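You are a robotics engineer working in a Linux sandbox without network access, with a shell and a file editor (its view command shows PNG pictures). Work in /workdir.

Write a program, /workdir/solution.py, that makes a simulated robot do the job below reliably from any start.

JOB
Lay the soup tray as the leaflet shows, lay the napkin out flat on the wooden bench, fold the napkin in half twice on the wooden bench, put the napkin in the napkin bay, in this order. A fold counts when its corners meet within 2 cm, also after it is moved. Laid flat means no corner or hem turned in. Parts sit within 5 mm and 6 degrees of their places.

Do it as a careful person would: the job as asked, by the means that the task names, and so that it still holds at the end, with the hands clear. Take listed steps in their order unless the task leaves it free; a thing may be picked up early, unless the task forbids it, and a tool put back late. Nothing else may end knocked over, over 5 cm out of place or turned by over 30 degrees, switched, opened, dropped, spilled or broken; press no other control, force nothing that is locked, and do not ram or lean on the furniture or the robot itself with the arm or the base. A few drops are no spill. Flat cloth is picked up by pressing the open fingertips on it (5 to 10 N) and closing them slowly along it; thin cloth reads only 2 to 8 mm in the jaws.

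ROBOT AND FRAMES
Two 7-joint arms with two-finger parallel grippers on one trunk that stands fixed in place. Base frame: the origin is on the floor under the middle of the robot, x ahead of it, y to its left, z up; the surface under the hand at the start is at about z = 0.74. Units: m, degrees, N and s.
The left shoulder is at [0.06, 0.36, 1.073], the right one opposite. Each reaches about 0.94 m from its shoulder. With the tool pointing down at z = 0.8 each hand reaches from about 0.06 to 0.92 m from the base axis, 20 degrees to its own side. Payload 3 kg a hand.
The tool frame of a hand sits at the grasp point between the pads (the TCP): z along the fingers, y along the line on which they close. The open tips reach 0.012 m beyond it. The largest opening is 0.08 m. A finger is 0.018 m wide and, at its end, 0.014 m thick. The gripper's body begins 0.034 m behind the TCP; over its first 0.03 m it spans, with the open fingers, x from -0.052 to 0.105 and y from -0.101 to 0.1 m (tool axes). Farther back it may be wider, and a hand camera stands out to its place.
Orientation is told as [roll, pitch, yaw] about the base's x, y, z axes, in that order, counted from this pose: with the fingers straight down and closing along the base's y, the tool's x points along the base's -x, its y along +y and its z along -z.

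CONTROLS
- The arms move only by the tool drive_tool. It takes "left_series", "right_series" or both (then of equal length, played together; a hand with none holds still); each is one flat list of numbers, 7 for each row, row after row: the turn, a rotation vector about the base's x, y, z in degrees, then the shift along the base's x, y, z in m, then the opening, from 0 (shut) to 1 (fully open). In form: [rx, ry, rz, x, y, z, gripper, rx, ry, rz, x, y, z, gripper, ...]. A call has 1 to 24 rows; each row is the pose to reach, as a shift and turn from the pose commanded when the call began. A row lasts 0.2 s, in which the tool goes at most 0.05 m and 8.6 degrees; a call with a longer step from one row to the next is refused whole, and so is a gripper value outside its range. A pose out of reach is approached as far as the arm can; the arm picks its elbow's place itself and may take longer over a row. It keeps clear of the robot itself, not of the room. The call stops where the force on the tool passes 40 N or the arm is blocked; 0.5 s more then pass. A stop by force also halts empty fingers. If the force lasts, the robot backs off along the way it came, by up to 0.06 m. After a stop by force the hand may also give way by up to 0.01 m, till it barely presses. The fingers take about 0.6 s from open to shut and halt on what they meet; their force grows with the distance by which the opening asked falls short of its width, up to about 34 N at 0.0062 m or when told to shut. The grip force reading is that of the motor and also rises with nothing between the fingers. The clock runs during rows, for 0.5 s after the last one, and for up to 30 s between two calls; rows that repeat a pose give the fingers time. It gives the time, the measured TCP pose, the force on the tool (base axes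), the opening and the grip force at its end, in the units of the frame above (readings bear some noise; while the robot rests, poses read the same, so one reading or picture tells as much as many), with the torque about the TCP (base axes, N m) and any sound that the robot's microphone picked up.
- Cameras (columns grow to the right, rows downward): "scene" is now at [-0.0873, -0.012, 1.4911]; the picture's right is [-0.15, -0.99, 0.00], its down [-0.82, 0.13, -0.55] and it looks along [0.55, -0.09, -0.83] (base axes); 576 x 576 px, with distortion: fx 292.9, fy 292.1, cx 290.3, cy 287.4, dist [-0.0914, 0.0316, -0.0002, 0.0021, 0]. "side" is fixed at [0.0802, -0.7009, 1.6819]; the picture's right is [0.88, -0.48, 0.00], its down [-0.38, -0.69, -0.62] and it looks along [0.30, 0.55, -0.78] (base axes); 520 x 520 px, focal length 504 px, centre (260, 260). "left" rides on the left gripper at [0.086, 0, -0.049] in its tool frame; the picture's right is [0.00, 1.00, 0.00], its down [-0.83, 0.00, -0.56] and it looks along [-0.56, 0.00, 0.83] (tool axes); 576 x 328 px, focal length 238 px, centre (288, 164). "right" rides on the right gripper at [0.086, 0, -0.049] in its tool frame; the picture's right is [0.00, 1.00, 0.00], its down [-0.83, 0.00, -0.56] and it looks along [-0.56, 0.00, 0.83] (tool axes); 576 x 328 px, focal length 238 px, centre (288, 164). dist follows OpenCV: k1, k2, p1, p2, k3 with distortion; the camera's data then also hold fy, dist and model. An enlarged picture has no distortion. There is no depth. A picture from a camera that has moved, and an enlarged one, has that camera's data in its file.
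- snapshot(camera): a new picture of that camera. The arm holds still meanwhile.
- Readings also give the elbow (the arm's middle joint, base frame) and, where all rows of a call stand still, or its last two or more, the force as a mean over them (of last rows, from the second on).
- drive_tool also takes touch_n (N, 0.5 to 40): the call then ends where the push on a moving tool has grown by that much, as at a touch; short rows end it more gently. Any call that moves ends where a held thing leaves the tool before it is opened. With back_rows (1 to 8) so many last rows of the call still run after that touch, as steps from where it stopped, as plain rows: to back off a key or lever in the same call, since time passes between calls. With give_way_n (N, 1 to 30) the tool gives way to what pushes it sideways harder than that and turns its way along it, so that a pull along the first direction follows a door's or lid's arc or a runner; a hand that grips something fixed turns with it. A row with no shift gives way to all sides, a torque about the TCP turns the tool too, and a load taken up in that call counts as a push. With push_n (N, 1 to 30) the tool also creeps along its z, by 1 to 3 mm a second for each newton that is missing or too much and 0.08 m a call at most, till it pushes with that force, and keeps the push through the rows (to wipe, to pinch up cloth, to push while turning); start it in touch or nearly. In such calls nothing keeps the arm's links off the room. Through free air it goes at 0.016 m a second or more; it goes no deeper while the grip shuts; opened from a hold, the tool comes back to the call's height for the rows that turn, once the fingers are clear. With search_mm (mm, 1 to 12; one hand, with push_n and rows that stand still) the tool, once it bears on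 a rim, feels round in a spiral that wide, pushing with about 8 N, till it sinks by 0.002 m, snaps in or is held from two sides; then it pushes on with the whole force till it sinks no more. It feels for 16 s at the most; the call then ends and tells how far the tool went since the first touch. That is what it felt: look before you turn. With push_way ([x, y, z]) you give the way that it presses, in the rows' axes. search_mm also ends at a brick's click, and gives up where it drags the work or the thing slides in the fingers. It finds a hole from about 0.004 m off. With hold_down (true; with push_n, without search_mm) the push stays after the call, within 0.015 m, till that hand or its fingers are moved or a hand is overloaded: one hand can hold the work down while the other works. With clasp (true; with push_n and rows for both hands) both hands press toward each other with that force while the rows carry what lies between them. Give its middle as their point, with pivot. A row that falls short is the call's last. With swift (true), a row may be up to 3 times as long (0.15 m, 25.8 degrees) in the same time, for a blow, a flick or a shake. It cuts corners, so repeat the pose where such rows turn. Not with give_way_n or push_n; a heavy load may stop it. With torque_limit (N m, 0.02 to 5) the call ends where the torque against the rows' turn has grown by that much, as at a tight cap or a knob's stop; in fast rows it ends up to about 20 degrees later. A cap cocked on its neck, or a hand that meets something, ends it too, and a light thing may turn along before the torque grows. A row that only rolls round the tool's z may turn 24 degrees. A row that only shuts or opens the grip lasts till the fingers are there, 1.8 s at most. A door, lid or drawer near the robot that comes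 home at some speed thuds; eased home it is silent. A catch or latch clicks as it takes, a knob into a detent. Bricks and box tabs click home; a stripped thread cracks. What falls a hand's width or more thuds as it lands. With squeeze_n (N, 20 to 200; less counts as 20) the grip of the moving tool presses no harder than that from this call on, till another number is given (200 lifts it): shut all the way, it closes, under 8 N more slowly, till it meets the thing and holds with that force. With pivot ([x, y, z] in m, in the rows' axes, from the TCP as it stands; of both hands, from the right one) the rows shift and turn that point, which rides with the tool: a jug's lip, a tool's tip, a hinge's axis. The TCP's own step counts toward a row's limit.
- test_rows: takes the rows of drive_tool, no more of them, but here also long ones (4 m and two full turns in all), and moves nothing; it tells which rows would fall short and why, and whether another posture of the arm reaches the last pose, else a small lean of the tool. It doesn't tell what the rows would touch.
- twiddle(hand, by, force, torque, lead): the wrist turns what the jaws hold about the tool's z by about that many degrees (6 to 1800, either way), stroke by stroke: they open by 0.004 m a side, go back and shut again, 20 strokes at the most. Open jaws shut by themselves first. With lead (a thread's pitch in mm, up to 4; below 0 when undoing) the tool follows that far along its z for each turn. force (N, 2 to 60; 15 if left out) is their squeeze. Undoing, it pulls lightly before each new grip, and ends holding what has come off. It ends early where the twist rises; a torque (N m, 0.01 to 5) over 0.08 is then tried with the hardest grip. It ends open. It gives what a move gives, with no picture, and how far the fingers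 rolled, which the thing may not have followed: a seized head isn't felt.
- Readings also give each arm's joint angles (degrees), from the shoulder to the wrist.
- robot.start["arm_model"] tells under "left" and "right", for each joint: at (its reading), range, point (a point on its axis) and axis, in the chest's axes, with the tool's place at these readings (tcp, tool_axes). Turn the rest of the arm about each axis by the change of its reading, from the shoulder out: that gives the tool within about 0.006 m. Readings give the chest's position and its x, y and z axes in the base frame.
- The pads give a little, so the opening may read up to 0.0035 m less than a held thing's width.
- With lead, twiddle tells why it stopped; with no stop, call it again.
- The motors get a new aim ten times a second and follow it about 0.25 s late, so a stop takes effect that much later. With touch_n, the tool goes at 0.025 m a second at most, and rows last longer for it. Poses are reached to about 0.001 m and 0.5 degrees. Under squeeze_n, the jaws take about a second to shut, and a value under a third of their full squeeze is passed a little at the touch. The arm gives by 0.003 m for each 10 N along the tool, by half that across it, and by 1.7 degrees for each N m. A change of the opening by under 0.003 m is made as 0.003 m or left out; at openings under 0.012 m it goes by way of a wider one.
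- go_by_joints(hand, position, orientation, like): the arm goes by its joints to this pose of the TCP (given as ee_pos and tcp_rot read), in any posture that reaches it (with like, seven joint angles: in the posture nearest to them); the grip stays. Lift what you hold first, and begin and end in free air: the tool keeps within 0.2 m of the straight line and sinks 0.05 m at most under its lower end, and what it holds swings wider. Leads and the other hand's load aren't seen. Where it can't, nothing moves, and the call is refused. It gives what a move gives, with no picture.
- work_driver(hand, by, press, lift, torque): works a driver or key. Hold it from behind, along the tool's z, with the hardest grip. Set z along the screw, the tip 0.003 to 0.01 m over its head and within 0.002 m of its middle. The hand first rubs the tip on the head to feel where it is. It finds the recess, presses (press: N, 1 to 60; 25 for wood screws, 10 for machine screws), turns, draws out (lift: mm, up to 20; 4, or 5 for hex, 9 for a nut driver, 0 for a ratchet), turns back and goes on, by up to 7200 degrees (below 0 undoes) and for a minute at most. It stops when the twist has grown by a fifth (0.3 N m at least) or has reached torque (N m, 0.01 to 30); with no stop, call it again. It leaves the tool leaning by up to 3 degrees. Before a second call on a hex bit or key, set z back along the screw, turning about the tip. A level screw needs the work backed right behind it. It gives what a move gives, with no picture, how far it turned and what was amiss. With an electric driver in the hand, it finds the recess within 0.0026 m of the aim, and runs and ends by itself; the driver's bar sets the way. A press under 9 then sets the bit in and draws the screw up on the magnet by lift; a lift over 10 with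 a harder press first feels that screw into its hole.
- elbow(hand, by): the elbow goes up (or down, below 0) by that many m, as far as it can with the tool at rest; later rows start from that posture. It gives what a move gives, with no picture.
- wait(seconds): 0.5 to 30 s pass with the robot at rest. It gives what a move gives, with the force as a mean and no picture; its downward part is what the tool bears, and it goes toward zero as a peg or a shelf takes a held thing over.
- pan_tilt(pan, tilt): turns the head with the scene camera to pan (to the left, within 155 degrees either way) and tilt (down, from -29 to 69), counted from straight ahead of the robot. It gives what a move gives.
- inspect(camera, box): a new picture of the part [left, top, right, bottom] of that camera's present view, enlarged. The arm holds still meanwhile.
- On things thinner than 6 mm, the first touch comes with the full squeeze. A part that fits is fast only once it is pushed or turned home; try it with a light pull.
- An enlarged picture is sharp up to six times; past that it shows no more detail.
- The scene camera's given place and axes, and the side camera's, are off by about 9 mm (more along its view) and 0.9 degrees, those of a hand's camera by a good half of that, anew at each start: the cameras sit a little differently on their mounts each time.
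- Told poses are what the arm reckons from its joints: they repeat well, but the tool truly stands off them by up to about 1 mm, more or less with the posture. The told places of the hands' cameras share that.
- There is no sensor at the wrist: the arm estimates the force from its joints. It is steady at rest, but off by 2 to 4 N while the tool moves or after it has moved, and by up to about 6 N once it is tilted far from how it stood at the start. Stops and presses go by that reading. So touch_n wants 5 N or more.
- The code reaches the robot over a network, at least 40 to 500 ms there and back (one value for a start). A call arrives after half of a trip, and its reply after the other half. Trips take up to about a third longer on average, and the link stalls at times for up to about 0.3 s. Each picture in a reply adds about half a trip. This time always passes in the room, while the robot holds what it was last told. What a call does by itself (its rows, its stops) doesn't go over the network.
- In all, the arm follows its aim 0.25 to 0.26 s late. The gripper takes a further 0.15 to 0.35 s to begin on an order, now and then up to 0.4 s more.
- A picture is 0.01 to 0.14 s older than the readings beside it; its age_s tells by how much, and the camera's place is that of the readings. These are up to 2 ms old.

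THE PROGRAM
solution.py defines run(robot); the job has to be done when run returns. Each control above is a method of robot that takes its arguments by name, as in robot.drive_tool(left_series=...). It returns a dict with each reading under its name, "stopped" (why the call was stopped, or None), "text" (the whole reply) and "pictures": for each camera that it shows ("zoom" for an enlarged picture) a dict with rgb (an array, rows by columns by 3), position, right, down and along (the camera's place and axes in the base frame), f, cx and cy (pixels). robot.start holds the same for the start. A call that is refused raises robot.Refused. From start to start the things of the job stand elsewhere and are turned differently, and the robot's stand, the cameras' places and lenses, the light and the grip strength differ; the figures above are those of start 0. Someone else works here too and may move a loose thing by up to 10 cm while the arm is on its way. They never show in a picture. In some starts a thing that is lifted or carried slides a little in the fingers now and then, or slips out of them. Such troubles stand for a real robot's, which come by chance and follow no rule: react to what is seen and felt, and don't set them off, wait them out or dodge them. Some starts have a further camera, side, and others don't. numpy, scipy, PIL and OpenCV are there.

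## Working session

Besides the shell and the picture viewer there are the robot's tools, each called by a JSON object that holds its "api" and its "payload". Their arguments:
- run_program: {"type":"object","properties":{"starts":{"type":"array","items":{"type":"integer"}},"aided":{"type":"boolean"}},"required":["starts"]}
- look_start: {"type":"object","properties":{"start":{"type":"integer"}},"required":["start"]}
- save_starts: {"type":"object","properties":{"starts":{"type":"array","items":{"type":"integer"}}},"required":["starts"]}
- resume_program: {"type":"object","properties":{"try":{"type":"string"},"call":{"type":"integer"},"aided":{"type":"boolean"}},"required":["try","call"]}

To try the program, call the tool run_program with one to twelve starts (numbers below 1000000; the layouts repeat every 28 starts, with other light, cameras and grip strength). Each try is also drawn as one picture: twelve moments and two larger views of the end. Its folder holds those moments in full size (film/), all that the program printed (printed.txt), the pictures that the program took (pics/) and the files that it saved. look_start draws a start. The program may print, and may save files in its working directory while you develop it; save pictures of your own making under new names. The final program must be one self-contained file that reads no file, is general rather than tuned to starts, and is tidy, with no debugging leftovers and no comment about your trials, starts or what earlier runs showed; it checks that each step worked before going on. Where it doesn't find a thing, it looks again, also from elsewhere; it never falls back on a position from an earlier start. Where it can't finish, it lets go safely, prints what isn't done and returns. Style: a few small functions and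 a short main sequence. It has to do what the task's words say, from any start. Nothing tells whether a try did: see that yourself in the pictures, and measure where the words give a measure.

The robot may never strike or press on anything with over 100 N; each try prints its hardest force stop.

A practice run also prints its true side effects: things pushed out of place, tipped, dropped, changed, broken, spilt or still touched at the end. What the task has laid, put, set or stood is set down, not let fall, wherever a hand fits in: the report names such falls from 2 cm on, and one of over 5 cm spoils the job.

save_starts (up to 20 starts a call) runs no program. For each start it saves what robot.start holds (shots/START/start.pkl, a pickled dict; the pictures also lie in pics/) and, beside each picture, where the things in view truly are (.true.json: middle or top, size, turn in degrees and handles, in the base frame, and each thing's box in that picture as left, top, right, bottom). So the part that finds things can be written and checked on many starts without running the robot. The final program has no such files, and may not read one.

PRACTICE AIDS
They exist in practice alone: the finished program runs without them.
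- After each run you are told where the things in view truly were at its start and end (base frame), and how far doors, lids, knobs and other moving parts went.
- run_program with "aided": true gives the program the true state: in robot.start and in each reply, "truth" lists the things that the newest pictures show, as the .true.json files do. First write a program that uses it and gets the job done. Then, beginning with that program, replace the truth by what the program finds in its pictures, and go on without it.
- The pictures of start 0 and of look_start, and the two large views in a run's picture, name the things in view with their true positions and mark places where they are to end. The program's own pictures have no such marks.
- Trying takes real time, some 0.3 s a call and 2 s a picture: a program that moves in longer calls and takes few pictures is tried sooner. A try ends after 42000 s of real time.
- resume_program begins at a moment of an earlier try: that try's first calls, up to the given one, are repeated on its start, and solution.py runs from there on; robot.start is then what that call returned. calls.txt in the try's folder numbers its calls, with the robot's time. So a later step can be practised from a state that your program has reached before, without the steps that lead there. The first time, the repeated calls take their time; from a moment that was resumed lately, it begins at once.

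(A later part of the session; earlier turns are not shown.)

```bash
cd /workdir && cat part/85_folding.py; cat dev/exp/e76.py
```

```text
# ---------------------------------------------------------------- folding the napkin

# A folded napkin is taken by its faces where it juts out over the bench's left edge, ASIDE from its corners.
JUT, ASIDE = 0.027, 0.047


def plan_fold(relief, squares, corners):
    """The hem by which the flat napkin is best taken, and where it is to end on the opposite one."""
    ends = [(cost + hang_effort(end, -0.12) + abs(end.line - 90) / 6 + 20 * abs(end.poses()["left"][0][0] - 0.52), end)
            for hems in squares for cost, end in hems.values() if cost < 25]
    holds = [Hold.between(corners[k - 1], corners[k], INSET) for k in range(4)]
    options = [(hold_effort(relief, hold), hold) for hold in holds]
    return min(((a + b, hold, end) for a, hold in options for b, end in ends if end.side == hold.side), key=lambda option: option[0])[1:]


def fold_once(bench, squares, sheet):
    """Lift the flat napkin by two corners, lay half of it down, and bring them back onto the other two.

    Returns the strip and the way that its open edge faces.
    """
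    arms, reach = bench.arms, PLEAT + FOOT
    hold, end = plan_fold(bench.relief(), squares, sheet.corners(90))
    note("fold 1", str(hold), hold_effort(bench.relief(), hold), str(end), hold_effort(bench.relief(), end))  # DEV
    hover(bench, hold.wider(-0.025).astride(0.08), GAPE)
    hold = aim_at_corners(bench, hold)
    end = hold.to(end.middle, end.line)
    take(arms, hold)
    carry(arms, hold, end, reach + 0.07)
    end = draw_taut(arms, end, reach + 0.07)
    arms.go(end.poses(reach + 0.01, SIDE - reach - 0.017), end.poses(reach - 0.175, SIDE - reach - 0.162), step=0.03)
    arms.go(end.poses(reach - 0.15, 0.11), end.poses(-0.04, 0.06), step=0.03, hold=2)
    note_cloth(arms, "half")  # DEV
    lower = aim_at_corners(bench, end)
    end = end.to(lower.middle + KNOB["aim"] * towards(lower.way), lower.line)
    KNOB["two"] = 1  # DEV
    set_down(arms, end)
    note_strip(bench, end)  # DEV
    withdraw(bench)
    strip = look_at_napkin(bench, end.middle - SIDE / 4 * towards(end.way), 0.33)
    corners = strip.corners(end.way + 90)
    note("strip", sides_of(corners), (corners[:2] - lower.middle) @ towards(lower.way), strip.share)  # DEV
    note_fold(1)  # DEV
    require(np.all(abs(sides_of(corners) - [SIDE, SIDE / 2, SIDE, SIDE / 2]) < 0.017), "the first fold is not even")
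    return strip, end.way


def slide(bench, start, end, spin, yaw=0):
    """Press the open left fingertips on the napkin and draw it along, turning it by spin."""
    arms = bench.arms
    hover(bench, {"left": fingertips(start, 0.014 + 0.01 * bench.is_on_tray(start), tool(yaw - spin / 2))}, 0.05)
    press(arms, ["left"])
    z = arms.pose("left")[0][2]
    arms.go({"left": (at(end, z), tool(yaw + spin / 2))}, rows=int(max(distance(start, end) / 0.012, abs(spin) / 4)) + 1, hold=2, push_n=7)
    withdraw(bench)


def bring_to_edge(bench, sheet, way):
    """Slide the napkin till its side that faces way juts out. Returns its corners, those of that side first and as if level."""
    corners = sheet.corners(way + 90)
    lengths = sides_of(corners)[[3, 1], None]
    for _ in range(6):
        along = unit((corners[:2] - corners[:1:-1]).sum(0))
        corners[:2] = corners[:1:-1] + lengths * along
        front, spin = corners[:2].mean(0), (270 - heading(along)) % 360 - 180
        note("edge", front[1] - bench.left, spin, corners)  # DEV
        if abs(front[1] - bench.left - JUT) < 0.005 and abs(spin) < 7:
            return corners
        start = front - 0.07 * along
        end = np.array([np.clip(start[0], 0.5, 0.6), bench.left + JUT - 0.07])
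        slide(bench, start, end, spin)
        corners = look_at_napkin(bench, end + [0, 0.07 - lengths.mean() / 2], 0.2 + lengths.mean() / 2.3).corners(180)
    raise Unfinished("the napkin could not be brought to the bench's edge")


def take_by_faces(bench, corners, side):
    """Grip the drooping side from below and above, near its far (side 1) or near corner. Returns where the fingertips are."""
    arms, along = bench.arms, unit((corners[:2] - corners[:1:-1]).sum(0))
    way, xy = heading(along), corners[int(side < 0)] + side * ASIDE * unit(corners[1] - corners[0])
    xy += along * (bench.left + 0.0025 - xy[1]) / along[1]

    def jaws(out, z, opening):
        return {"left": (*fingertips(xy + (out - opening / 4) * along, z + 0.433 * opening, tool(way - 90), way, 60), opening)}

    bench.travel("left", *jaws(0.08, 0.07, 0.07)["left"])
    require(not arms.go(jaws(0.06, -0.034, 0.07), jaws(0, -0.034, 0.07), step=0.03, hold=1), "the hand cannot get to the bench's edge")
    arms.go(jaws(0, -0.002, 0.04), jaws(0, 0, 0.008), rows=4)
    arms.shut(["left"])
    note_snap(arms, "face", None, ["left"])  # DEV
    require(holding(arms) == ["left"], "the fingers missed the napkin")
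    return xy


def let_slip(bench, pose, away):
    """Open the fingers wide under the napkin's edge and draw them away to that position."""
    bench.arms.go({"left": (*pose, GAPE)}, rows=4, hold=2)
    note_cloth(bench.arms, "open")  # DEV
    bench.arms.go({"left": (away, pose[1])}, step=0.012, hold=1)
    note_cloth(bench.arms, "away")  # DEV
    withdraw(bench)


def fold_again(bench, strip, side):
    """Take the strip's left end by its faces and roll it over onto its right end."""
    arms, corners = bench.arms, bring_to_edge(bench, strip, 90)
    start, back = take_by_faces(bench, corners, side), unit((corners[:1:-1] - corners[:2]).sum(0))
    way, end = heading(back), 2 * (corners.mean(0) - start) @ back - 0.002
    arc = [fingertips(start + run * back, z, tool(way + 90), way, tilt) for run, z, tilt in (
        (0.01, 0.02, -56), (0.04, 0.05, -25), (0.09, 0.07, 10), (0.14, 0.07, 35), (0.2, 0.055, 40), (end, 0.035, 40))]
    note("arc", bench.relief().crowding(hand_points(GAPE) @ arc[-1][1].T + arc[-1][0]))  # DEV
    stopped = arms.go(*({"left": pose} for pose in arc), step=0.02, hold=1)
    note_snap(arms, "turned", None, ["left"])  # DEV
    require(not stopped and holding(arms) == ["left"], "the napkin could not be turned over")
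    let_slip(bench, arc[-1], arc[-1][0] - 0.03 * arc[-1][1][:, 2])
    quarter = look_at_napkin(bench, corners.mean(0) + SIDE / 4 * back, 0.26)
    note("quarter", sides_of(quarter.corners(90)), quarter.share)  # DEV
    note_fold(2)  # DEV
    require(np.all(abs(sides_of(quarter.corners(90)) - SIDE / 2) < 0.017), "the second fold is not even")
    return quarter


def plan_bay(bench, hang, aside):
    """The poses that lay the napkin into the bay and leave it; it hangs so far below the fingers, so far to one side."""
    def poses(way, yaw, tilt):
        end = on_tray(bench.tray, BAY) + (hang - SIDE / 4 - 0.012) * towards(way) + aside * towards(yaw)
        steps = [(-hang + 0.005, 0.27), (-hang + 0.005, hang + 0.02), (-hang + 0.012, hang - 0.005), (-hang / 2 + 0.01, hang / 2 + 0.012),
                 (0, 0.025 + max(tilt, 0) / 2000), (0.045, 0.055)]
        return [fingertips(end + run * towards(way), z + FLOOR - BENCH, tool(yaw), way, tilt) for run, z in steps]

    def cost(option):
        way = poses(*option)
        strained = max(strain("left", *pose) for pose in way[1:])
        crowding = max(relief.crowding(hand_points(GAPE) @ rotation.T + position) for position, rotation in way[2:])
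        return crowding + 1.5 * strained ** 2 + 40 * max(strained - 0.9, 0) + (40 - option[2]) / 8

    relief = bench.relief()
    options = [(way, way + a, tilt) for way in bench.tray[2] + np.arange(0, 360, 90) for a in (-90, 90) for tilt in (40, 33, 26, 18, 10, 0, -12)]
    note("bay", min(options, key=cost), min(map(cost, options)))  # DEV
    return poses(*min(options, key=cost))


def put_in_bay(bench, quarter, side):
    """Take the folded napkin by its faces next to its corners, and lay it into the bay."""
    arms, corners = bench.arms, bring_to_edge(bench, quarter, 90 - 90 * side)
    start = take_by_faces(bench, corners, side)
    way = heading((corners[:2] - corners[:1:-1]).sum(0))
    poses = plan_bay(bench, (start - corners[2:].mean(0)) @ towards(way), (start - corners.mean(0)) @ towards(way - 90))
    lift = [fingertips(start - back * towards(way), z, tool(way - 90), way, tilt) for back, z, tilt in ((0.005, 0.03, 50), (0.08, 0.12, 15), (0.12, 0.27, 0))]
    arms.go(*({"left": pose} for pose in lift), step=0.025)
    bench.travel("left", *eased("left", *poses[0]))
    stopped = arms.go({"left": poses[1]}, step=0.035, hold=3) or arms.go(*({"left": pose} for pose in poses[2:-1]), step=0.015, hold=1)
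    note_snap(arms, "in bay", None, ["left"])  # DEV
    require(not stopped and holding(arms) == ["left"], "the napkin could not be carried")
    let_slip(bench, poses[-2], poses[-1][0])


def settle_in_bay(bench):
    """See that the napkin lies folded within the bay; slide it in where it rests on a wall."""
    middle, relief = on_tray(bench.tray, BAY), bench.relief()
    for _ in range(4):
        sheet = look_at_napkin(bench, middle, 0.26)
        corners, reach = sheet.corners(bench.tray[2]), abs(in_tray(bench.tray, sheet.outline) - BAY).max()
        note("laid", sides_of(corners), reach)  # DEV
        note_fold(3)  # DEV
        note_quarter(bench, corners)  # DEV
        require(reach < 0.15 and np.all(abs(sides_of(corners) - SIDE / 2) < 0.02), "the napkin did not come to lie well in its bay")
        if reach < 0.098:
            return
        yaw = min(range(-120, 61, 15), key=lambda yaw: sum(effort(relief, {"left": fingertips(xy, 0.012, tool(yaw))}) for xy in (middle, sheet.middle)))
        spin = (bench.tray[2] - heading(corners[1] - corners[0] + corners[2] - corners[3]) + 180) % 360 - 180
        slide(bench, corners.mean(0), middle, spin, yaw)
    raise Unfinished("the napkin is not in its bay")


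def serve_napkin(bench):
    """Spread, fold and put away the napkin; whatever does not come out well is begun anew."""
    squares, near = survey(bench), (0.8, bench.left - 0.2)
    for _ in range(6):
        sheet = spread(bench, squares, near)
        note_fold(0)  # DEV
        try:
            strip, way = fold_once(bench, squares, sheet)
            side = np.sign(towards(way)[0])
            bench.rest("right")
            put_in_bay(bench, fold_again(bench, strip, side), side)
            return settle_in_bay(bench)
        except Unfinished as trouble:
            note("TROUBLE", trouble)  # DEV
            withdraw(bench)
            near = sheet.middle
    raise Unfinished("the napkin could not be folded evenly")
def rep(arms,end,tag):
    w=at(towards(end.way),0); s=''
    for h in HANDS:
        p,R=arms.pose(h); y=R[:,1]*np.sign(R[:,1]@w); f=np.array(arms.state[h+'_contact_force']); tq=np.array(arms.state[h+'_ft_torque'])
        s+=' | %s z%.1f t%+.1f F%4.1f Fo%+4.1f w%.0f'%(h[0],(p[2]+0.012*R[2,2]-.74)*1000,-np.degrees(np.arcsin(y[2])),f[2],f@w,1000*arms.width(h))
    r=arms.robot.snapshot(camera='scene'); _D['truth']=r.get('truth') or []; n=_nap(); K=_D['K']
    gaps=sorted(int(1000*np.linalg.norm(K[i]-K[j])) for i in range(4) for j in range(i))[:2]
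    print(tag.ljust(8),'STOP' if arms.state['stopped'] else '',s,'K',((K[:,:2]-end.middle)@w[:2]*1000).round().astype(int),'gaps',gaps,n[13:23])
def near(arms,end):
    K=_D['K'][:,:2]
    return {h:np.sort((K[np.argsort(np.linalg.norm(K-c,axis=1))[:2]]-end.middle)@towards(end.way)) for h,c in end.corners().items()}
def run(robot):
    bench=resumed(robot); arms=bench.arms; out=towards(END.way); end=END
    arms.go(*(end.poses(s[0]+AIM,*s[1:]) for s in [(-0.008,0.032,-20),(0,0.022,-20),(0,0.011,-20),(0,0.007,TILT)]),step=0.02,hold=1)
    arms.go({h:() for h in HANDS},rows=6,push_n=6); rep(arms,end,'down')
    work_fingers(arms,HANDS,0.045,-out,6); rep(arms,end,'stepped')
    arms.go({h:(arms.pose(h)[0]+0.03*UP,) for h in HANDS},hold=1); rep(arms,end,'lifted')
    arms.go(end.wider(-0.025).astride(0.07),hold=1); [bench.look(h) for h in HANDS]
    n=near(arms,end); D=0.046
    def at_edge(z): return {h:(*end.wider(-0.008).poses(n[h][1]+0.003+PLEAT+FOOT-D,z,2,D)[h],D) for h in HANDS}
    arms.go(at_edge(0.03),at_edge(0.01),hold=1); press(arms,HANDS); rep(arms,end,'stop')
    for o in (0.038,0.030,0.022):
        work_fingers(arms,HANDS,o,-out,7); rep(arms,end,'o%.3f'%o)
    arms.go({h:(arms.pose(h)[0]+0.03*UP,) for h in HANDS},hold=1); rep(arms,end,'lifted')
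    arms.go(end.wider(-0.025).astride(0.07),hold=1); [bench.look(h) for h in HANDS]
    withdraw(bench); look_at_napkin(bench,end.middle-SIDE/4*out,0.33)
END=Hold(np.array([0.429,0.3466]),89.18,1,0.1419)
AIM,TILT=0.012,1.2
```

```bash
cd /workdir && cat part/82_spreading.py part/70_napkin.py
```

```text
# ---------------------------------------------------------------- spreading the napkin

# A lay by two hands begins SWEEP behind its end, so that the lower hem is brushed along the bench.
SWEEP = DROP + 0.06


def sides_of(corners):
    return np.linalg.norm(np.roll(corners, -1, 0) - corners, axis=1)


def is_flat(sheet):
    """Whether the whole napkin shows, with all four corners out."""
    if sheet.share < 0.9:
        return False
    corners = sheet.corners(90)
    gaps = np.linalg.norm(corners[:, None] - sheet.outline, axis=2).min(1)
    note("flat?", sheet.share, sides_of(corners), gaps, sheet.hems().mean())  # DEV
    return sheet.share > 0.94 and sides_of(corners).min() > 0.93 * SIDE and gaps.max() < 0.011 and sheet.hems().mean() > 0.8


def snug(sheet, hold):
    """The hold, moved across its line till each hand is at the edge of the cloth."""
    depths, inward = np.arange(-0.012, 0.03, 0.001), -towards(hold.way)
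    left, right = (xy + depths[sheet.sample(sheet.mask, xy + depths[:, None] * inward).argmax()] * inward for xy in hold.ends.values())
    return Hold((left + right) / 2, hold.line + (heading(left - right) - hold.line + 180) % 360 - 180, hold.side, distance(left, right) / 2)


def choose_hold(bench, sheet, failed, last):
    """The best hold on one hem: wide, at corners, and rather not on the hem that was held last.

    Returns it and the ways, counted from its line, that the corners in it face; or None.
    """
    relief, points, count = bench.relief(), sheet.outline.copy(), len(sheet.outline)
    is_tip = np.zeros(count, bool)
    for k, point in sheet.tips().items():
        points[np.arange(k - 2, k + 3) % count], is_tip[np.arange(k - 2, k + 3) % count] = point, True
    first, steps = (index.ravel() for index in np.mgrid[0:count, 36:min(count // 2, 82) + 1])
    final = (first + steps) % count
    a, b = points[first], points[final]
    chords, along = np.linalg.norm(b - a, axis=1), unit(b - a)
    inward = along[:, ::-1] * [-1, 1]
    sums = np.cumsum(np.tile(np.maximum(sheet.hems(), 0.65 * sheet.grain()), 2))
    score = ramp((sums[first + steps - 5] - sums[first + 5]) / (steps - 10), 0.35, 0.9)
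    score *= (0.004 * steps < 1.04 * chords) & (chords < 1.03 * SIDE)
    for end, index, way in ((a, first, 1), (b, final, -1)):
        score *= (unit(points[(index + 6 * way) % count] - end) * way * along).sum(1) > 0.93
        for depth in (0.012, PLEAT + FOOT + 0.008):
            score *= sheet.sample(sheet.mask, end + 0.008 * way * along + depth * inward) > 0
    score *= chords + 0.07 * is_tip[first] * (is_tip[final] | (along @ towards(68) > 0)) + 0.07 * is_tip[final]
    if last is not None:
        score *= np.where(inward @ towards(last.way) < -0.8, 0.55, 1)
    for hold in failed:
        score *= (np.linalg.norm((a + b) / 2 - hold.middle, axis=1) > 0.025) | (abs(chords / 2 - INSET - hold.half) > 0.02)
    best, seen = (0.035, None), set()
    for k in np.argsort(-score)[:np.count_nonzero(score)]:
        if score[k] > best[0] and (key := (first[k] // 3, final[k] // 3)) not in seen:
            seen.add(key)
            hold = Hold.between(a[k], b[k], INSET)
            if is_free(bench, relief, np.array([a[k], b[k]]), 0.005) and (value := score[k] * (1 - hold_effort(relief, hold) / 16)) > best[0]:
                best = value, (snug(sheet, hold), [90 + 90 * side * hold.side for side, index in ((-1, first[k]), (1, final[k])) if is_tip[index]])
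    note("choice", best[0], best[1] and (str(best[1][0]), best[1][1], hold_effort(relief, best[1][0])), is_tip.sum() // 5)  # DEV
    return best[1]


def plan_lay(relief, squares, hold, corners):
    """Where this hold is to end, so that the hem wanted next is within reach: that at a held corner, if only one is held."""
    options, wide = [], hold.half > 0.12
    places = [(np.cos(np.radians(corners[0])), 0), (0, 5), (-1, 8)] if len(corners) == 1 else [(0, 0), (-1, 3)]
    for hems in squares:
        for way, (cost, hem) in hems.items():
            beside = min(hems[round(hem.line + a) % 360][0] for a in corners or (0, 180))
            later = 0.3 * min(hems[(way + 180) % 360][0], 12) + 0.1 * min(beside, 12) if wide else 0.6 * min(beside, 16)
            for shift, extra in places[:1 if wide else 3] if hem.side == hold.side and cost < 25 else ():
                end = hold.to(hem.middle + shift * (hem.half - hold.half) * towards(hem.line), hem.line)
                options.append((hold_effort(relief, end) + hang_effort(end, -SWEEP) + later + extra, end))
    require(options, "there is no room on the bench for the napkin")
    note("ends", [(str(e), c) for c, e in [min(options, key=lambda option: option[0])]])  # DEV
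    return min(options, key=lambda option: option[0])[1]


def lay_by_two(bench, squares, hold, corners):
    """Lift the napkin by its hem and draw it out on the bench. Returns where that hem lies now."""
    arms, end = bench.arms, plan_lay(bench.relief(), squares, hold, corners)
    if len(corners) == 2 and hold.half > 0.125:
        hover(bench, hold.wider(-0.025).astride(0.08), GAPE)
        hold = aim_at_corners(bench, hold)
        end = hold.to(end.middle, end.line)
    else:
        hover(bench, hold.astride(0.045), GAPE)
    take(arms, hold)
    carry(arms, hold, end, -SWEEP)
    end = draw_taut(arms, end, -SWEEP)
    slope = [(0.015 - SWEEP, DROP - 0.005)] + [(-0.015 - 1.05 * (z - 0.02), z) for z in np.linspace(DROP - 0.02, 0.05, 4)]
    require(not arms.go(*(end.poses(*step) for step in slope), step=0.035), "the napkin could not be drawn out")
    next_variant(end)  # DEV
    set_down(arms, end)
    return end


def plan_kite(bench):
    """The place and the way to which one hand best draws the napkin, so that both can then take a hem beside its head."""
    def cost(kite):
        head, way = kite
        right, left = head - 0.28 * towards(way + np.array([20, -20])).T
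        hems = [Hold.between(right, head, 0.03), Hold.between(head, left, 0.03)]
        return sum(min(hold_effort(relief, hem), 20) for hem in hems) + effort(relief, {"left": fingertips(head, 0.01, tool(way - 90))})

    relief, shape = bench.relief(), np.array([(0.03, 0), (-0.25, 0.11), (-0.25, -0.11), (-0.33, -0.08), (-0.39, 0)])
    kites = [(np.array([x, bench.left - y]), way) for x in np.arange(0.5, 0.8, 0.03) for y in np.arange(0.05, 0.3, 0.03) for way in range(30, 90, 10)]
    kites = [(head, way) for head, way in kites if is_free(bench, relief, on_tray([*head, way], shape), 0.01)]
    require(kites, "there is no room on the bench for the napkin")
    note("kite", min(kites, key=cost), min(map(cost, kites)))  # DEV
    return min(kites, key=cost)


def choose_pinch(bench, sheet, shunned):
    """The left hand's pose for a pinch at a corner of the cloth, or else at its edge; rather not at the shunned places."""
    def cost(option):
        xy, extra, pose = option
        return effort(relief, {"left": pose}) + extra - 10 * distance(xy, sheet.middle) + 3 * sum(distance(xy, p) < 0.04 for p in shunned)

    relief, tips, options = bench.relief(), sheet.tips(), []
    for k in [*tips, *range(0, len(sheet.outline), 6)]:
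        xy = sheet.outline[k] + 0.028 * sheet.inward[k]
        if sheet.sample(sheet.mask, xy + 0.012 * towards(np.arange(0, 360, 60)).T).all() and xy[0] > bench.front + 0.03 and xy[1] < bench.left - 0.03:
            z, bearing = 0.016 + 0.008 * bench.is_on_tray(xy), heading(xy - SHOULDER["left"][:2])
            options += [(xy, 4 * (k not in tips) + abs(lean) / 20, fingertips(xy, z, tool(bearing + yaw, lean)))
                        for yaw, lean in ((0, 0), (-60, 0), (-120, 0), (60, 0), (0, -12), (0, -20), (-170, 20), (-170, 30))]
    require(options, "the napkin lies where it cannot be picked up")
    note("by one", min(map(cost, options)), min(options, key=cost)[:2])  # DEV
    return min(options, key=cost)[2]


def lay_by_one(bench, pose, head, way):
    """Lift the napkin with the left hand and draw it out along way, up to the place for its head."""
    arms, length = bench.arms, 0.39
    hover(bench, {"left": pose}, 0.04)
    pinch(arms, ["left"], np.zeros(2))
    middle = head - length / 2 * towards(way)
    lift = [(pose[0] + 0.1 * UP, pose[1]), (at(pose[0][:2] + 0.3 * (middle - pose[0][:2]), BENCH + length + 0.05), pose[1])]
    slope = [fingertips(head - z * towards(way), z, tool(way - 90)) for z in (length + 0.02, 0.3, 0.2, 0.1, 0.008)]
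    stopped = arms.go(*({"left": eased("left", *step)} for step in lift + slope[:1]), step=0.04, hold=2)
    require(not stopped and not arms.go(*({"left": eased("left", *step)} for step in slope[1:]), step=0.04), "the napkin could not be carried")
    press(arms, ["left"])
    work_fingers(arms, ["left"], 0.04, np.zeros(2))


def spread(bench, squares, near):
    """Lay the napkin out again and again, each time by a longer stretch of hem, till it lies flat."""
    (head, way), holds, shunned, last, most, stalled = plan_kite(bench), [], [], None, 0, 0
    for _ in range(40):
        sheet = look_at_napkin(bench, near)
        if is_flat(sheet):
            if enough_lays():  # DEV
                return sheet
        require(_D["sim"] < _D.get("limit", 1e9), "out of practice time")  # DEV
        most, stalled = (sheet.share, 0) if sheet.share > most + 0.05 else (most, stalled + (not holds))
        choice = choose_hold(bench, sheet, holds[:-2], last) if stalled < (9 if sheet.share > 0.8 else 4) else None
        try:
            if choice:
                holds.append(choice[0])
                end = lay_by_two(bench, squares, *choice)
                holds, shunned, last, near = [], [], end, end.middle - SIDE / 2 * towards(end.way)
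            else:
                pose = choose_pinch(bench, sheet, shunned)
                shunned.append(pose[0])
                lay_by_one(bench, pose, head, way)
                holds, shunned, last, near, most = [], [head], None, head - 0.16 * towards(way), 0
        except Unfinished as trouble:
            note("TROUBLE", trouble)  # DEV
            near = sheet.middle
        withdraw(bench)
    raise Unfinished("the napkin could not be laid flat")


# ---------------------------------------------------------------- seeing the napkin

SIDE, PIXEL = 0.30, 0.001


class Sheet:
    """The napkin as seen from straight above. Its outline runs anticlockwise, in steps of 4 mm."""

    def __init__(self, view, middle, z):
        self.view, self.corner = view, np.asarray(middle[:2]) - 0.4
        tint, free = (ground(view, image, z, self.corner, (800, 800), PIXEL) for image in (view.tint, view.free))
        self.white = ramp(tint[..., 0], 0.8, 0.2).astype(np.float32)
        red = cv2.morphologyEx(np.uint8((tint[..., 0] > 0.4) & (tint[..., 1] < 0.05)) & free, cv2.MORPH_OPEN, np.ones((3, 3)))
        cloth = (tint[..., 0] - 2 * tint[..., 1] > 0.36) & cv2.dilate(red, disc(0.014)) & free
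        cloth = cv2.morphologyEx(cloth, cv2.MORPH_CLOSE, disc(0.014))
        rim = max(cv2.findContours(cloth, cv2.RETR_EXTERNAL, cv2.CHAIN_APPROX_NONE)[0], key=cv2.contourArea, default=np.zeros((1, 1, 2), int))
        self.mask = cv2.fillPoly(np.zeros_like(cloth), [rim], 1)
        self.share = self.mask.sum() * (PIXEL / SIDE) ** 2
        self.whole = not (cv2.dilate(self.mask, disc(0.008)) > free).any()
        rim = gaussian_filter1d(self.corner + PIXEL * rim[:, 0, ::-1], 2.5, axis=0, mode="wrap")
        run = np.r_[0, np.cumsum(np.linalg.norm(np.diff(rim, axis=0), axis=1))]
        self.outline = np.array([np.interp(np.arange(0, run[-1] + 1e-6, 0.004), run, rim[:, k]) for k in (0, 1)]).T
        self.inward = unit(np.roll(self.outline, -2, 0) - np.roll(self.outline, 2, 0))[:, ::-1] * [-1, 1]
        self.middle = (self.outline.min(0) + self.outline.max(0)) / 2

    def sample(self, image, xy):
        return map_coordinates(image, np.moveaxis((xy - self.corner) / PIXEL, -1, 0), order=1)

    def hems(self):
        """How much each place of the outline is a hem: red at first, with a white line running along behind."""
        depths = np.arange(0.008, 0.043, 0.002)
        inward = unit(gaussian_filter1d(self.inward, 2, axis=0, mode="wrap"))
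        across = self.sample(self.white * self.mask, self.outline[:, None] + depths[:, None] * inward[:, None])
        across = uniform_filter1d(across, 10, axis=0, mode="wrap")
        return ramp(across[:, depths > 0.024].max(1) - across[:, depths < 0.021].max(1), 0.2, 0.5)

    def grain(self):
        """How much each place of the outline runs along the lines of the pattern."""
        dx, dy = np.gradient(cv2.GaussianBlur(self.white, (0, 0), 2)) * cv2.erode(self.mask, disc(0.012))
        size, bearing = np.hypot(dx, dy), 4 * np.arctan2(dy, dx)
        total, cos, sin = (self.sample(cv2.GaussianBlur(size * part, (0, 0), 12), self.outline + 0.02 * self.inward)
                           for part in (1, np.cos(bearing), np.sin(bearing)))
        bearing = 4 * np.arctan2(*gaussian_filter1d(self.inward, 3, axis=0, mode="wrap").T[::-1])
        return ramp((cos * np.cos(bearing) + sin * np.sin(bearing)) / (total + 1e-6), 0.1, 0.5)

    def tips(self):
        """The square corners of the outline that look like the napkin's own: {place in the outline: point}."""
        outline, depths, tips = self.outline, np.arange(0.006, 0.058, 0.002), {}
        lines = [np.exp(-((depths - margin) / 0.005) ** 2) for margin in np.arange(0.024, 0.043, 0.003)]
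        jut = ((np.roll(outline, 8, 0) / 2 + np.roll(outline, -8, 0) / 2 - outline) * self.inward).sum(1)
        for k in np.flatnonzero((jut > 0.012) & (jut == maximum_filter1d(jut, 11, mode="wrap"))):
            ahead, behind = (outline[(k + way * np.array([3, 7, 12])) % len(outline)] for way in (1, -1))
            a, b = unit(ahead[2] - ahead[0]), unit(behind[2] - behind[0])
            if 55 < angle(a, b) < 125:
                point = ahead[1] + a * np.linalg.solve(np.c_[a, -b], behind[1] - ahead[1])[0]
                white = self.sample(self.white * self.mask, point + depths[:, None, None] * a + depths[:, None] * b)
                if max(np.corrcoef(white.ravel(), np.maximum.outer(p, q).ravel())[0, 1] for p in lines for q in lines) > 0.62:
                    tips[k] = point
        return tips

    def corner_near(self, xy, ways):
        """The corner about here between the edges that face these two ways, or None."""
        axes = towards(np.array(ways)).T
        near = (self.outline - xy) @ axes.T
        near = near[abs(near).max(1) < 0.08]
        tip = near[near.sum(1).argmax()] if len(near) else np.ones(2)
        return xy + near[np.linalg.norm(near - tip, axis=1) < 0.009].max(0) @ axes if abs(tip).max() < 0.05 else None

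    def corners(self, line):
        """The corners of the quadrangle that fits the outline, anticlockwise; the first side runs about along line."""
        slope = -cv2.minAreaRect(np.float32(self.outline * [1000, -1000]))[2]
        slope += 90 * round((line - slope) / 90)
        lines = []
        for a in slope + np.arange(0, 360, 90):
            along, depth = (self.outline @ np.array([towards(a), towards(a + 90)]).T).T
            along, depth = ramp(along, along.min(), along.max()), ramp(depth, depth.min(), depth.max())
            side = self.outline[(abs(along - 0.5) < 0.36) & (depth < 0.4)]
            dx, dy, x, y = cv2.fitLine(np.float32(side * 1000), cv2.DIST_HUBER, 2, 0.01, 0.01)[:, 0]
            lines.append(np.cross([x / 1000, y / 1000, 1], [dx, dy, 0]))
        crossings = np.cross(np.roll(lines, 1, axis=0), lines)
        return crossings[:, :2] / crossings[:, 2:]


def look_at_napkin(bench, xy, span=0.42):
    """The napkin as the left camera shows it from above, sought from this place on."""
    for place in (xy, (0.75, bench.left - 0.2), (0.45, bench.left - 0.22), bench.tray, (0.8, bench.left - 0.25)):
        for _ in range(3):
            slant = np.clip((place[0] - 0.55) * 120, 0, 30)
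            view = bench.view("left", np.add(place[:2], (0.1 * span, 0)), span, 0, slant)
            sheet = Sheet(view.without(bench.pieces), place, FLOOR if bench.is_on_tray(place) else BENCH + 0.001)
            note_sheet(sheet)  # DEV
            if sheet.share < 0.06:
                break
            if sheet.whole and distance(sheet.middle, place) < 0.12:
                return sheet
            place, span = sheet.middle, span + 0.03
        else:
            return sheet
    raise Unfinished("the napkin was not found")
```

```bash
cd /workdir && cat part/10_basics.py part/25_arms.py part/50_bench.py
```

```text
"""Lay the soup tray, then spread the napkin, fold it twice and put it in the napkin bay."""
import copy
import itertools

import cv2
import numpy as np
from scipy.ndimage import gaussian_filter1d, map_coordinates, maximum_filter1d, uniform_filter1d
from scipy.optimize import least_squares
from scipy.spatial.transform import Rotation as Rot

BENCH = 0.74
UP = np.array([0.0, 0.0, 1.0])
DOWN = np.diag([-1.0, 1.0, -1.0])
HANDS = ("left", "right")


class Unfinished(Exception):
    """A step that could not be done."""


def require(condition, trouble):
    if not condition:
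        raise Unfinished(trouble)


# ---------------------------------------------------------------- geometry

def unit(v):
    return v / (np.linalg.norm(v, axis=-1, keepdims=True) + 1e-12)


def at(xy, z):
    return np.array([xy[0], xy[1], z])


def heading(v):
    return np.degrees(np.arctan2(v[1], v[0]))


def towards(degrees):
    return np.array([np.cos(np.radians(degrees)), np.sin(np.radians(degrees))])


def turn(axis, degrees):
    return Rot.from_rotvec(unit(np.asarray(axis, float)) * degrees, degrees=True).as_matrix()


def angle(a, b):
    return np.degrees(np.arccos(np.clip(unit(a) @ unit(b), -1, 1)))


def swing(a, b):
    """The smallest rotation that takes direction a to direction b."""
    axis = np.cross(a, b)
    return turn(axis if np.linalg.norm(axis) > 1e-9 else np.cross(a, [0.6, 0.8, 0.01]), angle(a, b))


def tool(yaw, pitch=0.0):
    """Fingers down, the camera towards yaw + 180; pitch raises the camera's side."""
    return turn(UP, yaw) @ turn([0, 1, 0], pitch) @ DOWN


def distance(a, b):
    return np.linalg.norm(np.subtract(a[:2], b[:2]))


def ramp(values, low, high):
    return np.clip((values - low) / (high - low), 0, 1)


# ---------------------------------------------------------------- the arms

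SHOULDER = {"left": np.array([0.06, 0.36, 1.073]), "right": np.array([0.06, -0.36, 1.073])}
LENS, SIGHT = np.array([0.086, 0.0, -0.049]), unit(np.array([-0.56, 0.0, 0.83]))
FULLY_OPEN = 0.08


def box(low, high, pitch=0.012):
    return np.array(list(itertools.product(*(np.linspace(a, b, int((b - a) / pitch) + 2) for a, b in zip(low, high)))))


BODY = np.vstack([box((-0.021, -0.102, -0.036), (0.021, 0.102, -0.035)), box((-0.02, -0.1, -0.105), (0.02, 0.1, -0.06), 0.04),
                  box((-0.053, -0.017, -0.08), (-0.03, 0.017, -0.035), 0.02), box((0.07, -0.016, -0.07), (0.104, 0.016, -0.042), 0.02),
                  box((-0.045, -0.045, -0.15), (0.045, 0.045, -0.11), 0.05), box((-0.08, -0.08, -0.24), (0.08, 0.08, -0.17), 0.08)])
FINGER = np.vstack([box((-0.009, 0, -0.008), (0.009, 0.014, 0.012), 0.007), box((-0.01, 0.008, -0.035), (0.01, 0.026, -0.024), 0.01)])


def fingers(opening):
    return [(FINGER + [0, opening / 2, 0]) * [1, side, 1] for side in (-1, 1)]


def hand_points(opening):
    return np.vstack([BODY, *fingers(opening)])


def yaw_and_lean(hand, position, rotation):
    """The tool's yaw, taken within the range of the arm's last joint, that range's middle, and the tool's lean."""
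    lean = swing(-UP, rotation[:, 2])
    middle = heading(position - 0.2 * rotation[:, 2] - SHOULDER[hand]) + (45 if hand == "right" else -45)
    yaw = middle + (heading(-(lean.T @ rotation)[:, 0]) - middle + 180) % 360 - 180
    return yaw, middle, Rot.from_matrix(lean).as_rotvec()


def stretch(hand, position, rotation):
    """How near the elbow is to fully bent or fully straight: 0 is easy, from 1 on the pose is out of reach."""
    wrist = position - 0.207 * rotation[:, 2] - SHOULDER[hand]
    along = wrist @ rotation[:, 2]
    span = np.hypot(along, np.linalg.norm(wrist - along * rotation[:, 2]) - 0.088)
    return max(0, (0.29 - span) / 0.06, (span - 0.64) / 0.065)


def strain(hand, position, rotation):
    """The same for the elbow and the last joint together."""
    yaw, middle, _ = yaw_and_lean(hand, position, rotation)
    return max(stretch(hand, position, rotation), (abs(yaw - middle) - 100) / 45)


def eased(hand, position, rotation):
    """The pose, leant towards or away from the shoulder as far as it takes to bring it well within reach."""
    across = np.cross(UP, position - SHOULDER[hand])
    for lean in sorted(range(-40, 41, 2), key=abs):
        if stretch(hand, position, turn(across, lean) @ rotation) < 0.75:
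            return position, turn(across, lean) @ rotation
    return position, rotation


def between(hand, start, end, shares):
    """Poses on the way from start to end, turning the way round that the last joint allows."""
    (yaw0, _, lean0), (yaw1, _, lean1) = yaw_and_lean(hand, *start[:2]), yaw_and_lean(hand, *end[:2])
    return [(start[0] + s * (end[0] - start[0]),
             Rot.from_rotvec(lean0 + s * (lean1 - lean0)).as_matrix() @ tool(yaw0 + s * (yaw1 - yaw0))) for s in shares]


def viewpoint(target, span, yaw, slant):
    """The tool's pose from which its camera looks at target, slant degrees off straight down."""
    rotation = tool(yaw, 34 - slant)
    return target - rotation @ (span * SIGHT + LENS), rotation


def as_rows(origin, way):
    """The numbers for drive_tool that lead from the origin's pose through these (position, rotation, opening)."""
    return [float(value) for position, rotation, opening in way for value in (
        *Rot.from_matrix(rotation @ origin[1].T).as_rotvec(degrees=True), *(position - origin[0]), np.clip(opening / FULLY_OPEN, 0, 1))]


class Arms:
    """The robot, its latest readings and what has been learnt of its hand cameras."""

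    def __init__(self, robot):
        self.robot, self.state, self.misses = robot, dict(robot.start), 0
        self.opening = {hand: FULLY_OPEN for hand in HANDS}
        self.mount = {hand: np.zeros(6) for hand in HANDS}
        self.wood = {hand: np.array([0.22, 0.35]) for hand in HANDS}

    def pose(self, hand):
        rotation = Rot.from_euler("xyz", self.state[hand + "_tcp_rot"], degrees=True).as_matrix() @ DOWN
        return np.array(self.state[hand + "_ee_pos"]), rotation

    def width(self, hand):
        return self.state[hand + "_gripper_width"]

    def path(self, goals, step, rows):
        """Rows of (position, rotation, opening) for each hand; None in a goal keeps what was before."""
        now = {hand: (*self.pose(hand), self.opening[hand]) for hand in goals[0]}
        path = {hand: [] for hand in now}
        for goal in goals:
            ends = {hand: tuple(a if b is None else b for a, b in itertools.zip_longest(now[hand], goal[hand])) for hand in now}
            count = rows
            for hand in now:
                sweep = [Rot.from_matrix(r) for _, r in between(hand, now[hand], ends[hand], np.linspace(0, 1, 7))]
                degrees = 6 * max(np.degrees((a.inv() * b).magnitude()) for a, b in zip(sweep, sweep[1:]))
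                count = max(count, int(degrees / 8) + 1, int(np.linalg.norm(ends[hand][0] - now[hand][0]) / step) + 1)
            shares = np.arange(1, count + 1) / count
            for hand in now:
                openings = now[hand][2] + shares * (ends[hand][2] - now[hand][2])
                path[hand] += [(*p, o) for p, o in zip(between(hand, now[hand], ends[hand], shares), openings)]
            now = ends
        return path

    def go(self, *goals, step=0.045, rows=1, hold=0, **options):
        """Drive through the goals, each {hand: (position, rotation, opening)}. Returns why it stopped, or None."""
        path = {hand: way + way[-1:] * hold for hand, way in self.path(goals, step, rows).items()}
        origin = {hand: self.pose(hand) for hand in path}
        for first in range(0, len(next(iter(path.values()))), 24):
            series = {}
            for hand, way in path.items():
                part = way[first:first + 24]
                series[hand + "_series"] = as_rows(origin[hand], part)
                origin[hand], self.opening[hand] = part[-1][:2], part[-1][2]
            self.state.update(self.robot.drive_tool(**series, **options))
            note_move(self, path, origin, options)  # DEV
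            if self.state["stopped"]:
                return self.state["stopped"]
            if "push_n" not in options and not all(self.is_at(hand, *origin[hand]) for hand in path):
                return "fell short"
        return None

    def shut(self, hands):
        """Shut the fingers till they grip with their full force."""
        for _ in range(4):
            if not self.go({hand: (None, None, 0.0) for hand in hands}, hold=2) and all(
                    self.state[hand + "_grip_force"] > 15 for hand in hands):
                return

    def is_at(self, hand, position, rotation):
        here, turned = self.pose(hand)
        return np.linalg.norm(here - position) < 0.008 and Rot.from_matrix(turned @ rotation.T).magnitude() < 0.06

    def repose(self, hand, position, rotation):
        """Go by the joints, through free air, into the arm's natural posture for this pose."""
        yaw, middle, _ = yaw_and_lean(hand, position, rotation)
        side = 1 if hand == "right" else -1
        like = [side * (middle - side * 45), 10, 0, 125, 0, 45, side * (middle - yaw) - 45]
        try:
            self.state.update(self.robot.go_by_joints(
                hand=hand, position=position.tolist(), like=[float(joint) for joint in like],
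                orientation=Rot.from_matrix(rotation @ DOWN).as_euler("xyz", degrees=True).tolist()))
            note("repose", hand, position, self.state[hand + "_joint angles"])  # DEV
        except self.robot.Refused:
            note("repose refused", hand, position)  # DEV
            return False
        return self.is_at(hand, position, rotation)

    def look(self, hand, part=None):
        """A picture by this hand's camera, or an enlarged part of one, with its own fingers masked out."""
        reply = self.robot.snapshot(camera=hand) if part is None else self.robot.inspect(camera=hand, box=part)
        view = View(reply["pictures"][hand if part is None else "zoom"], self.mount[hand], self.wood[hand])
        position, rotation = self.pose(hand)
        for finger in fingers(self.width(hand)):
            view.free &= ~view.cover(finger @ rotation.T + position, 7)
        note_view(self, hand, reply, view)  # DEV
        return view


# ---------------------------------------------------------------- the bench and what stands on it

CELL, CORNER, CELLS = 0.002, np.array([-0.1, -1.0]), (650, 950)
MARGINS = (0.004, 0.007, 0.011, 0.018)
COUNTS = {"lid": 1, "bowl": 1, "tumbler": 1, "stand": 1, "coaster": 1, "shaker": 1, "dish": 3}
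WARE, REST = (0.48, -0.47), {"left": np.array([0.42, 0.56, 1.02]), "right": np.array([0.42, -0.56, 1.02])}


def cells(points):
    index = np.clip(np.rint((np.asarray(points)[..., :2] - CORNER) / CELL).astype(int), 0, np.subtract(CELLS, 1))
    return index[..., 0], index[..., 1]


def disc(radius):
    reach = int(radius / CELL + 0.5)
    return np.uint8(np.hypot(*np.mgrid[-reach:reach + 1, -reach:reach + 1]) <= radius / CELL + 0.3)


def tray_points(tray):
    tops = [box((x0, y0, height), (x1, y1, height), 0.003) for x0, y0, x1, y1, height in WALLS]
    points = np.vstack([*tops, box((-0.16, -0.145, 0), (0.16, 0.145, 0), 0.005), TRAY_EDGES[:, [0, 1, 4]]])
    return np.c_[on_tray(tray, points), FLOOR + points[:, 2]]


def leaflet_body(leaflet):
    """The leaflet's sloping face and the prop behind it."""
    across, up, _ = box((-0.21, 0, 0), (0.21, 0.4, 0), 0.005).T
    points = leaflet_points(leaflet[None], across, up)[0]
    return np.c_[points[:, :2], np.minimum(points[:, 2], BENCH + 0.267)]


def moved_with(piece, before, after):
    """The piece after the tray under it has gone from one pose to the other."""
    return piece.within(at(before, 0), turn(UP, before[2])).moved(at(after, 0), turn(UP, after[2]))


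class Relief:
    """The height of what stands on the bench, cell by cell, grown sideways by each of the margins."""

    def __init__(self, ground_heights, points):
        heights = ground_heights.copy()
        np.maximum.at(heights, cells(points), points[:, 2])
        self.grown = np.array([cv2.dilate(heights, disc(margin)) for margin in MARGINS])

    def rise(self, points):
        """For each margin, how far the points would have to rise to be clear."""
        return (self.grown[(slice(None), *cells(points))] - points[:, 2]).max(1)

    def crowding(self, points):
        return np.dot(self.rise(points) > -0.001, (20, 3, 1, 0.3))


class Bench:
    """Where everything was last seen, and the moves that keep clear of it. held is the piece in the right tool's frame."""

    def __init__(self, arms):
        self.arms, self.tray, self.leaflet, self.held, self.front, self.left = arms, None, None, None, None, None
        self.pieces, self.vacated = [], []
        self.heights = np.full(CELLS, BENCH, np.float32)
        for shoulder in SHOULDER.values():
            cv2.circle(self.heights, tuple(int(k) for k in cells(shoulder)[::-1]), int(0.11 / CELL), 1.15, -1)

    def relief(self, without=None):
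        points = [np.zeros((0, 3))] + [piece.skin() for piece in self.pieces if piece is not without]
        points += [] if self.tray is None else [tray_points(self.tray)]
        points += [] if self.leaflet is None else [leaflet_body(self.leaflet)]
        return Relief(self.heights, np.vstack(points))

    def room(self, xy):
        """Whether a piece can stand here, as far as the leaflet and the clutter go."""
        ahead, across = in_tray(self.leaflet, xy)
        return self.heights[cells(xy)] < BENCH + 0.02 and not (-0.005 < ahead < 0.25 and abs(across) < 0.21)

    def is_on_tray(self, xy):
        return np.all(abs(in_tray(self.tray, xy)) < [0.16, 0.145])

    def levels(self, xy):
        """The heights of what a piece may stand on here."""
        return (FLOOR,) if self.is_on_tray(xy) else (BENCH, BENCH + 0.01)

    def route(self, hand, position, rotation):
        """Poses that lead up, across at the lowest safe height, and down to this pose."""
        relief, start = self.relief(), self.arms.pose(hand)
        solid = np.vstack([hand_points(self.arms.width(hand))] + ([self.held.skin()] if self.held and hand == "right" else []))
        yaws = [yaw_and_lean(hand, *pose)[0] for pose in (start, (position, rotation))]
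        count = int(max(np.linalg.norm(position - start[0]) / 0.04, abs(yaws[1] - yaws[0]) / 6.5)) + 2
        straight = between(hand, start, (position, rotation), np.linspace(0, 1, count))
        level, way = BENCH, straight
        for _ in range(2):
            rises = [(p[2], relief.rise(solid @ r.T + p)[-1] + 0.015) for p, r in way]
            level = max([level] + [z + rise for z, rise in rises if rise > 0])
            way = [eased(hand, at(p, max(p[2], level)), r) for p, r in straight]
        return way[int(start[0][2] > level):] + [(position, rotation)] * int(position[2] < level)

    def travel(self, hand, position, rotation, opening=None):
        """Move over everything on the bench to this pose, or as near to it as the arm comes with ease."""
        for _ in range(3):
            way = self.route(hand, position, rotation)
            stopped = self.arms.go(*({hand: (*pose, opening if k else None)} for k, pose in enumerate(way, len(way) == 1)))
            if not stopped or "left the tool" in stopped:
                return
            here, turned = self.arms.pose(hand)
            self.arms.go({hand: eased(hand, at(here, max(here[2], BENCH + 0.22)), turned)})
            self.arms.repose(hand, *eased(hand, at(position, max(position[2], BENCH + 0.24)), rotation))
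        raise Unfinished(f"the {hand} arm cannot get to {np.round(position, 2)}")

    def rest(self, hand):
        self.travel(hand, REST[hand], tool(0), FULLY_OPEN)

    def look(self, hand):
        return self.arms.look(hand).without([self.held.moved(*self.arms.pose("right"))] if self.held else [])

    def view(self, hand, xy, span, yaw, slant, z=BENCH):
        self.travel(hand, *viewpoint(at(xy, z), span, yaw, slant), None if self.held else FULLY_OPEN)
        return self.look(hand)

    def set_tray(self, tray):
        """Take this for the tray's pose; what stands on it has gone along."""
        self.pieces = [moved_with(p, self.tray, tray) if self.is_on_tray(p.middle) else p for p in self.pieces]
        self.tray = tray

    def find_tray(self, hand):
        """Find the tray, and by it this camera's true place on its mount and the colour of the bench's wood."""
        arms, side = self.arms, 1 if hand == "right" else -1
        for xy in ((0.45, -0.05), (0.45, -0.25), (0.45, 0.1), (0.38, -0.1)):
            overview = self.view(hand, xy, 0.48, 0, 0)
            tray, _, quality = fit_tray(search_tray(overview), [overview])
            note("tray searched", tray, quality)  # DEV
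            if quality > 0.3:
                self.set_tray(tray)
                yaw = heading(at(tray, 0) - SHOULDER[hand])
                views = [overview] + [self.view(hand, tray, span, yaw + side * a, slant) for span, a, slant in ((0.34, 60, 15), (0.26, -90, 20))]
                views = [view.without(self.pieces) for view in views]
                tray, mount, quality = fit_tray(tray, views, arms.mount[hand], (0.014, 0.01, 0.006, 0.003, 0.002))
                note_tray("tray", tray, quality, mount)  # DEV
                if quality > 0.5:
                    self.set_tray(tray)
                    arms.mount[hand], arms.wood[hand] = mount, arms.wood[hand] + wood_tint(overview, tray)
                    return
        raise Unfinished("the tray was not found")

    def find_edges(self):
        """Where the bench ends in front and on the left: lines that two views agree on, with less yellow beyond."""
        corner, step, rises = np.array([0.18, self.tray[1] + 0.26]), np.repeat([-1.0, 1.0], 4), []
        for middle in ((0.25, 0.1), (0.32, 0.18)):
            view = self.view("left", corner + middle, 0.45, 0, 0)
            yellow = ground(view, view.tint.sum(2), BENCH, corner, (170, 260), CELL)
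            rises.append([np.correlate(np.median(yellow[:110, :130], axis=1), step), np.correlate(np.median(yellow[90:], axis=0), -step)])
        self.front, self.left = corner + CELL * np.array([np.minimum(*rise).argmax() + 4 for rise in zip(*rises)])
        note("edges", self.front, self.left)  # DEV

    def follow_tray(self, view):
        """Bring the tray's pose up to date by this view, or seek the tray anew if it has been moved."""
        tray, _, quality = fit_tray(self.tray, [view.without(self.pieces)], reaches=(0.005, 0.002, 0.001), slack=(0.002, 0.002, 0.3))
        note_tray("local", tray, quality)  # DEV
        if quality > 0.45:
            self.set_tray(tray)
        else:
            self.find_tray("right")

    def find_leaflet(self):
        self.leaflet = search_leaflet([self.view("right", (0.72, y), 0.5, yaw, 42) for y, yaw in ((-0.02, 0), (-0.2, 0))])
        note_leaflet(self.leaflet)  # DEV

    def note_clutter(self, views):
        """Enter the tableware's board and the cloth that lies about, both more yellow than the bench."""
        for yellow, z, top in ((0.14, 0.01, 0.01), (0.44, 0.03, 0.06)):
            seen = [ground(view, view.free, BENCH + z, CORNER, CELLS, CELL) for view in views]
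            shown = [ground(view, view.free & (view.tint[..., 1] > yellow), BENCH + z, CORNER, CELLS, CELL) for view in views]
            patch = cv2.morphologyEx(np.uint8(sum(shown) > 0.6 * sum(seen)), cv2.MORPH_OPEN, disc(0.012))
            self.heights = np.maximum(self.heights, BENCH + top * patch.astype(np.float32))

    def missing(self):
        return {kind: count - have for kind, count in COUNTS.items() if (have := sum(p.kind == kind for p in self.pieces)) < count}

    def find_pieces(self, near):
        """Look round this place, then over the rest of the bench, till every piece is found."""
        places = [(near, 0.42, 0), (near, 0.32, 35), (WARE, 0.42, 20), (self.tray, 0.42, 0), ((0.6, -0.55), 0.42, 0),
                  ((0.4, -0.65), 0.42, 0), ((0.45, 0.1), 0.42, 35)]
        for xy, span, yaw in places:
            if not self.missing():
                return
            views = [self.view("right", xy, span, yaw + a, slant) for a, slant in ((90, 25), (0, 0), (-70, 25))]
            self.note_clutter(views)
            for kind, count in self.missing().items():
                self.pieces += search_pieces(kind, count, views, self, xy, 1.6 * span)
        if self.missing():
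            raise Unfinished("not found: " + ", ".join(self.missing()))

    def beside(self, piece):
        """The pieces but this one and those that it stands on or under."""
        return [other for other in self.pieces if distance(other.middle, piece.middle) > 0.02]

    def seen_again(self, piece, view):
        """The piece as this view shows it, or None if it is no longer about there."""
        view = view.without(self.beside(piece))
        fit = fit_piece(piece, [view], SLIDING, (0.005, 0.003, 0.002))
        fit.colour = coloured_share(fit, [view])
        note_piece("again", fit, piece)  # DEV
        return fit if convincing(fit) and np.linalg.norm(fit.middle - piece.middle) < 0.012 else None

    def refresh(self, piece, view):
        """The piece as this view shows it; if it is gone, it is sought and None returned."""
        seen = self.seen_again(piece, view)
        if seen:
            self.pieces[self.pieces.index(piece)] = seen
        else:
            self.seek([piece])
        return seen

    def check_pieces(self, view, pieces):
        """Seek again those of these pieces that this view should show where they were, and does not."""
        self.seek([piece for piece in pieces
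                   if view.without(self.beside(piece)).sees(piece.skin()).mean() > 0.7 and not self.seen_again(piece, view)])

    def measure(self, piece):
        """Fit the piece anew from three sides, or else seek it."""
        yaw = heading(piece.middle - SHOULDER["right"]) + 30
        views = [self.view("right", piece.middle, 0.24, yaw + a, 25, piece.middle[2]).without(self.beside(piece)) for a in (80, 0, -80)]
        fit = best_fit(piece.kind, piece.middle, [piece.lowest()], views)
        note_piece("measured", fit, piece)  # DEV
        if convincing(fit):
            self.pieces[self.pieces.index(piece)] = fit
        else:
            self.seek([piece])

    def seek(self, gone):
        self.pieces = [piece for piece in self.pieces if piece not in gone]
        if gone:
            self.find_pieces(gone[0].middle)
```

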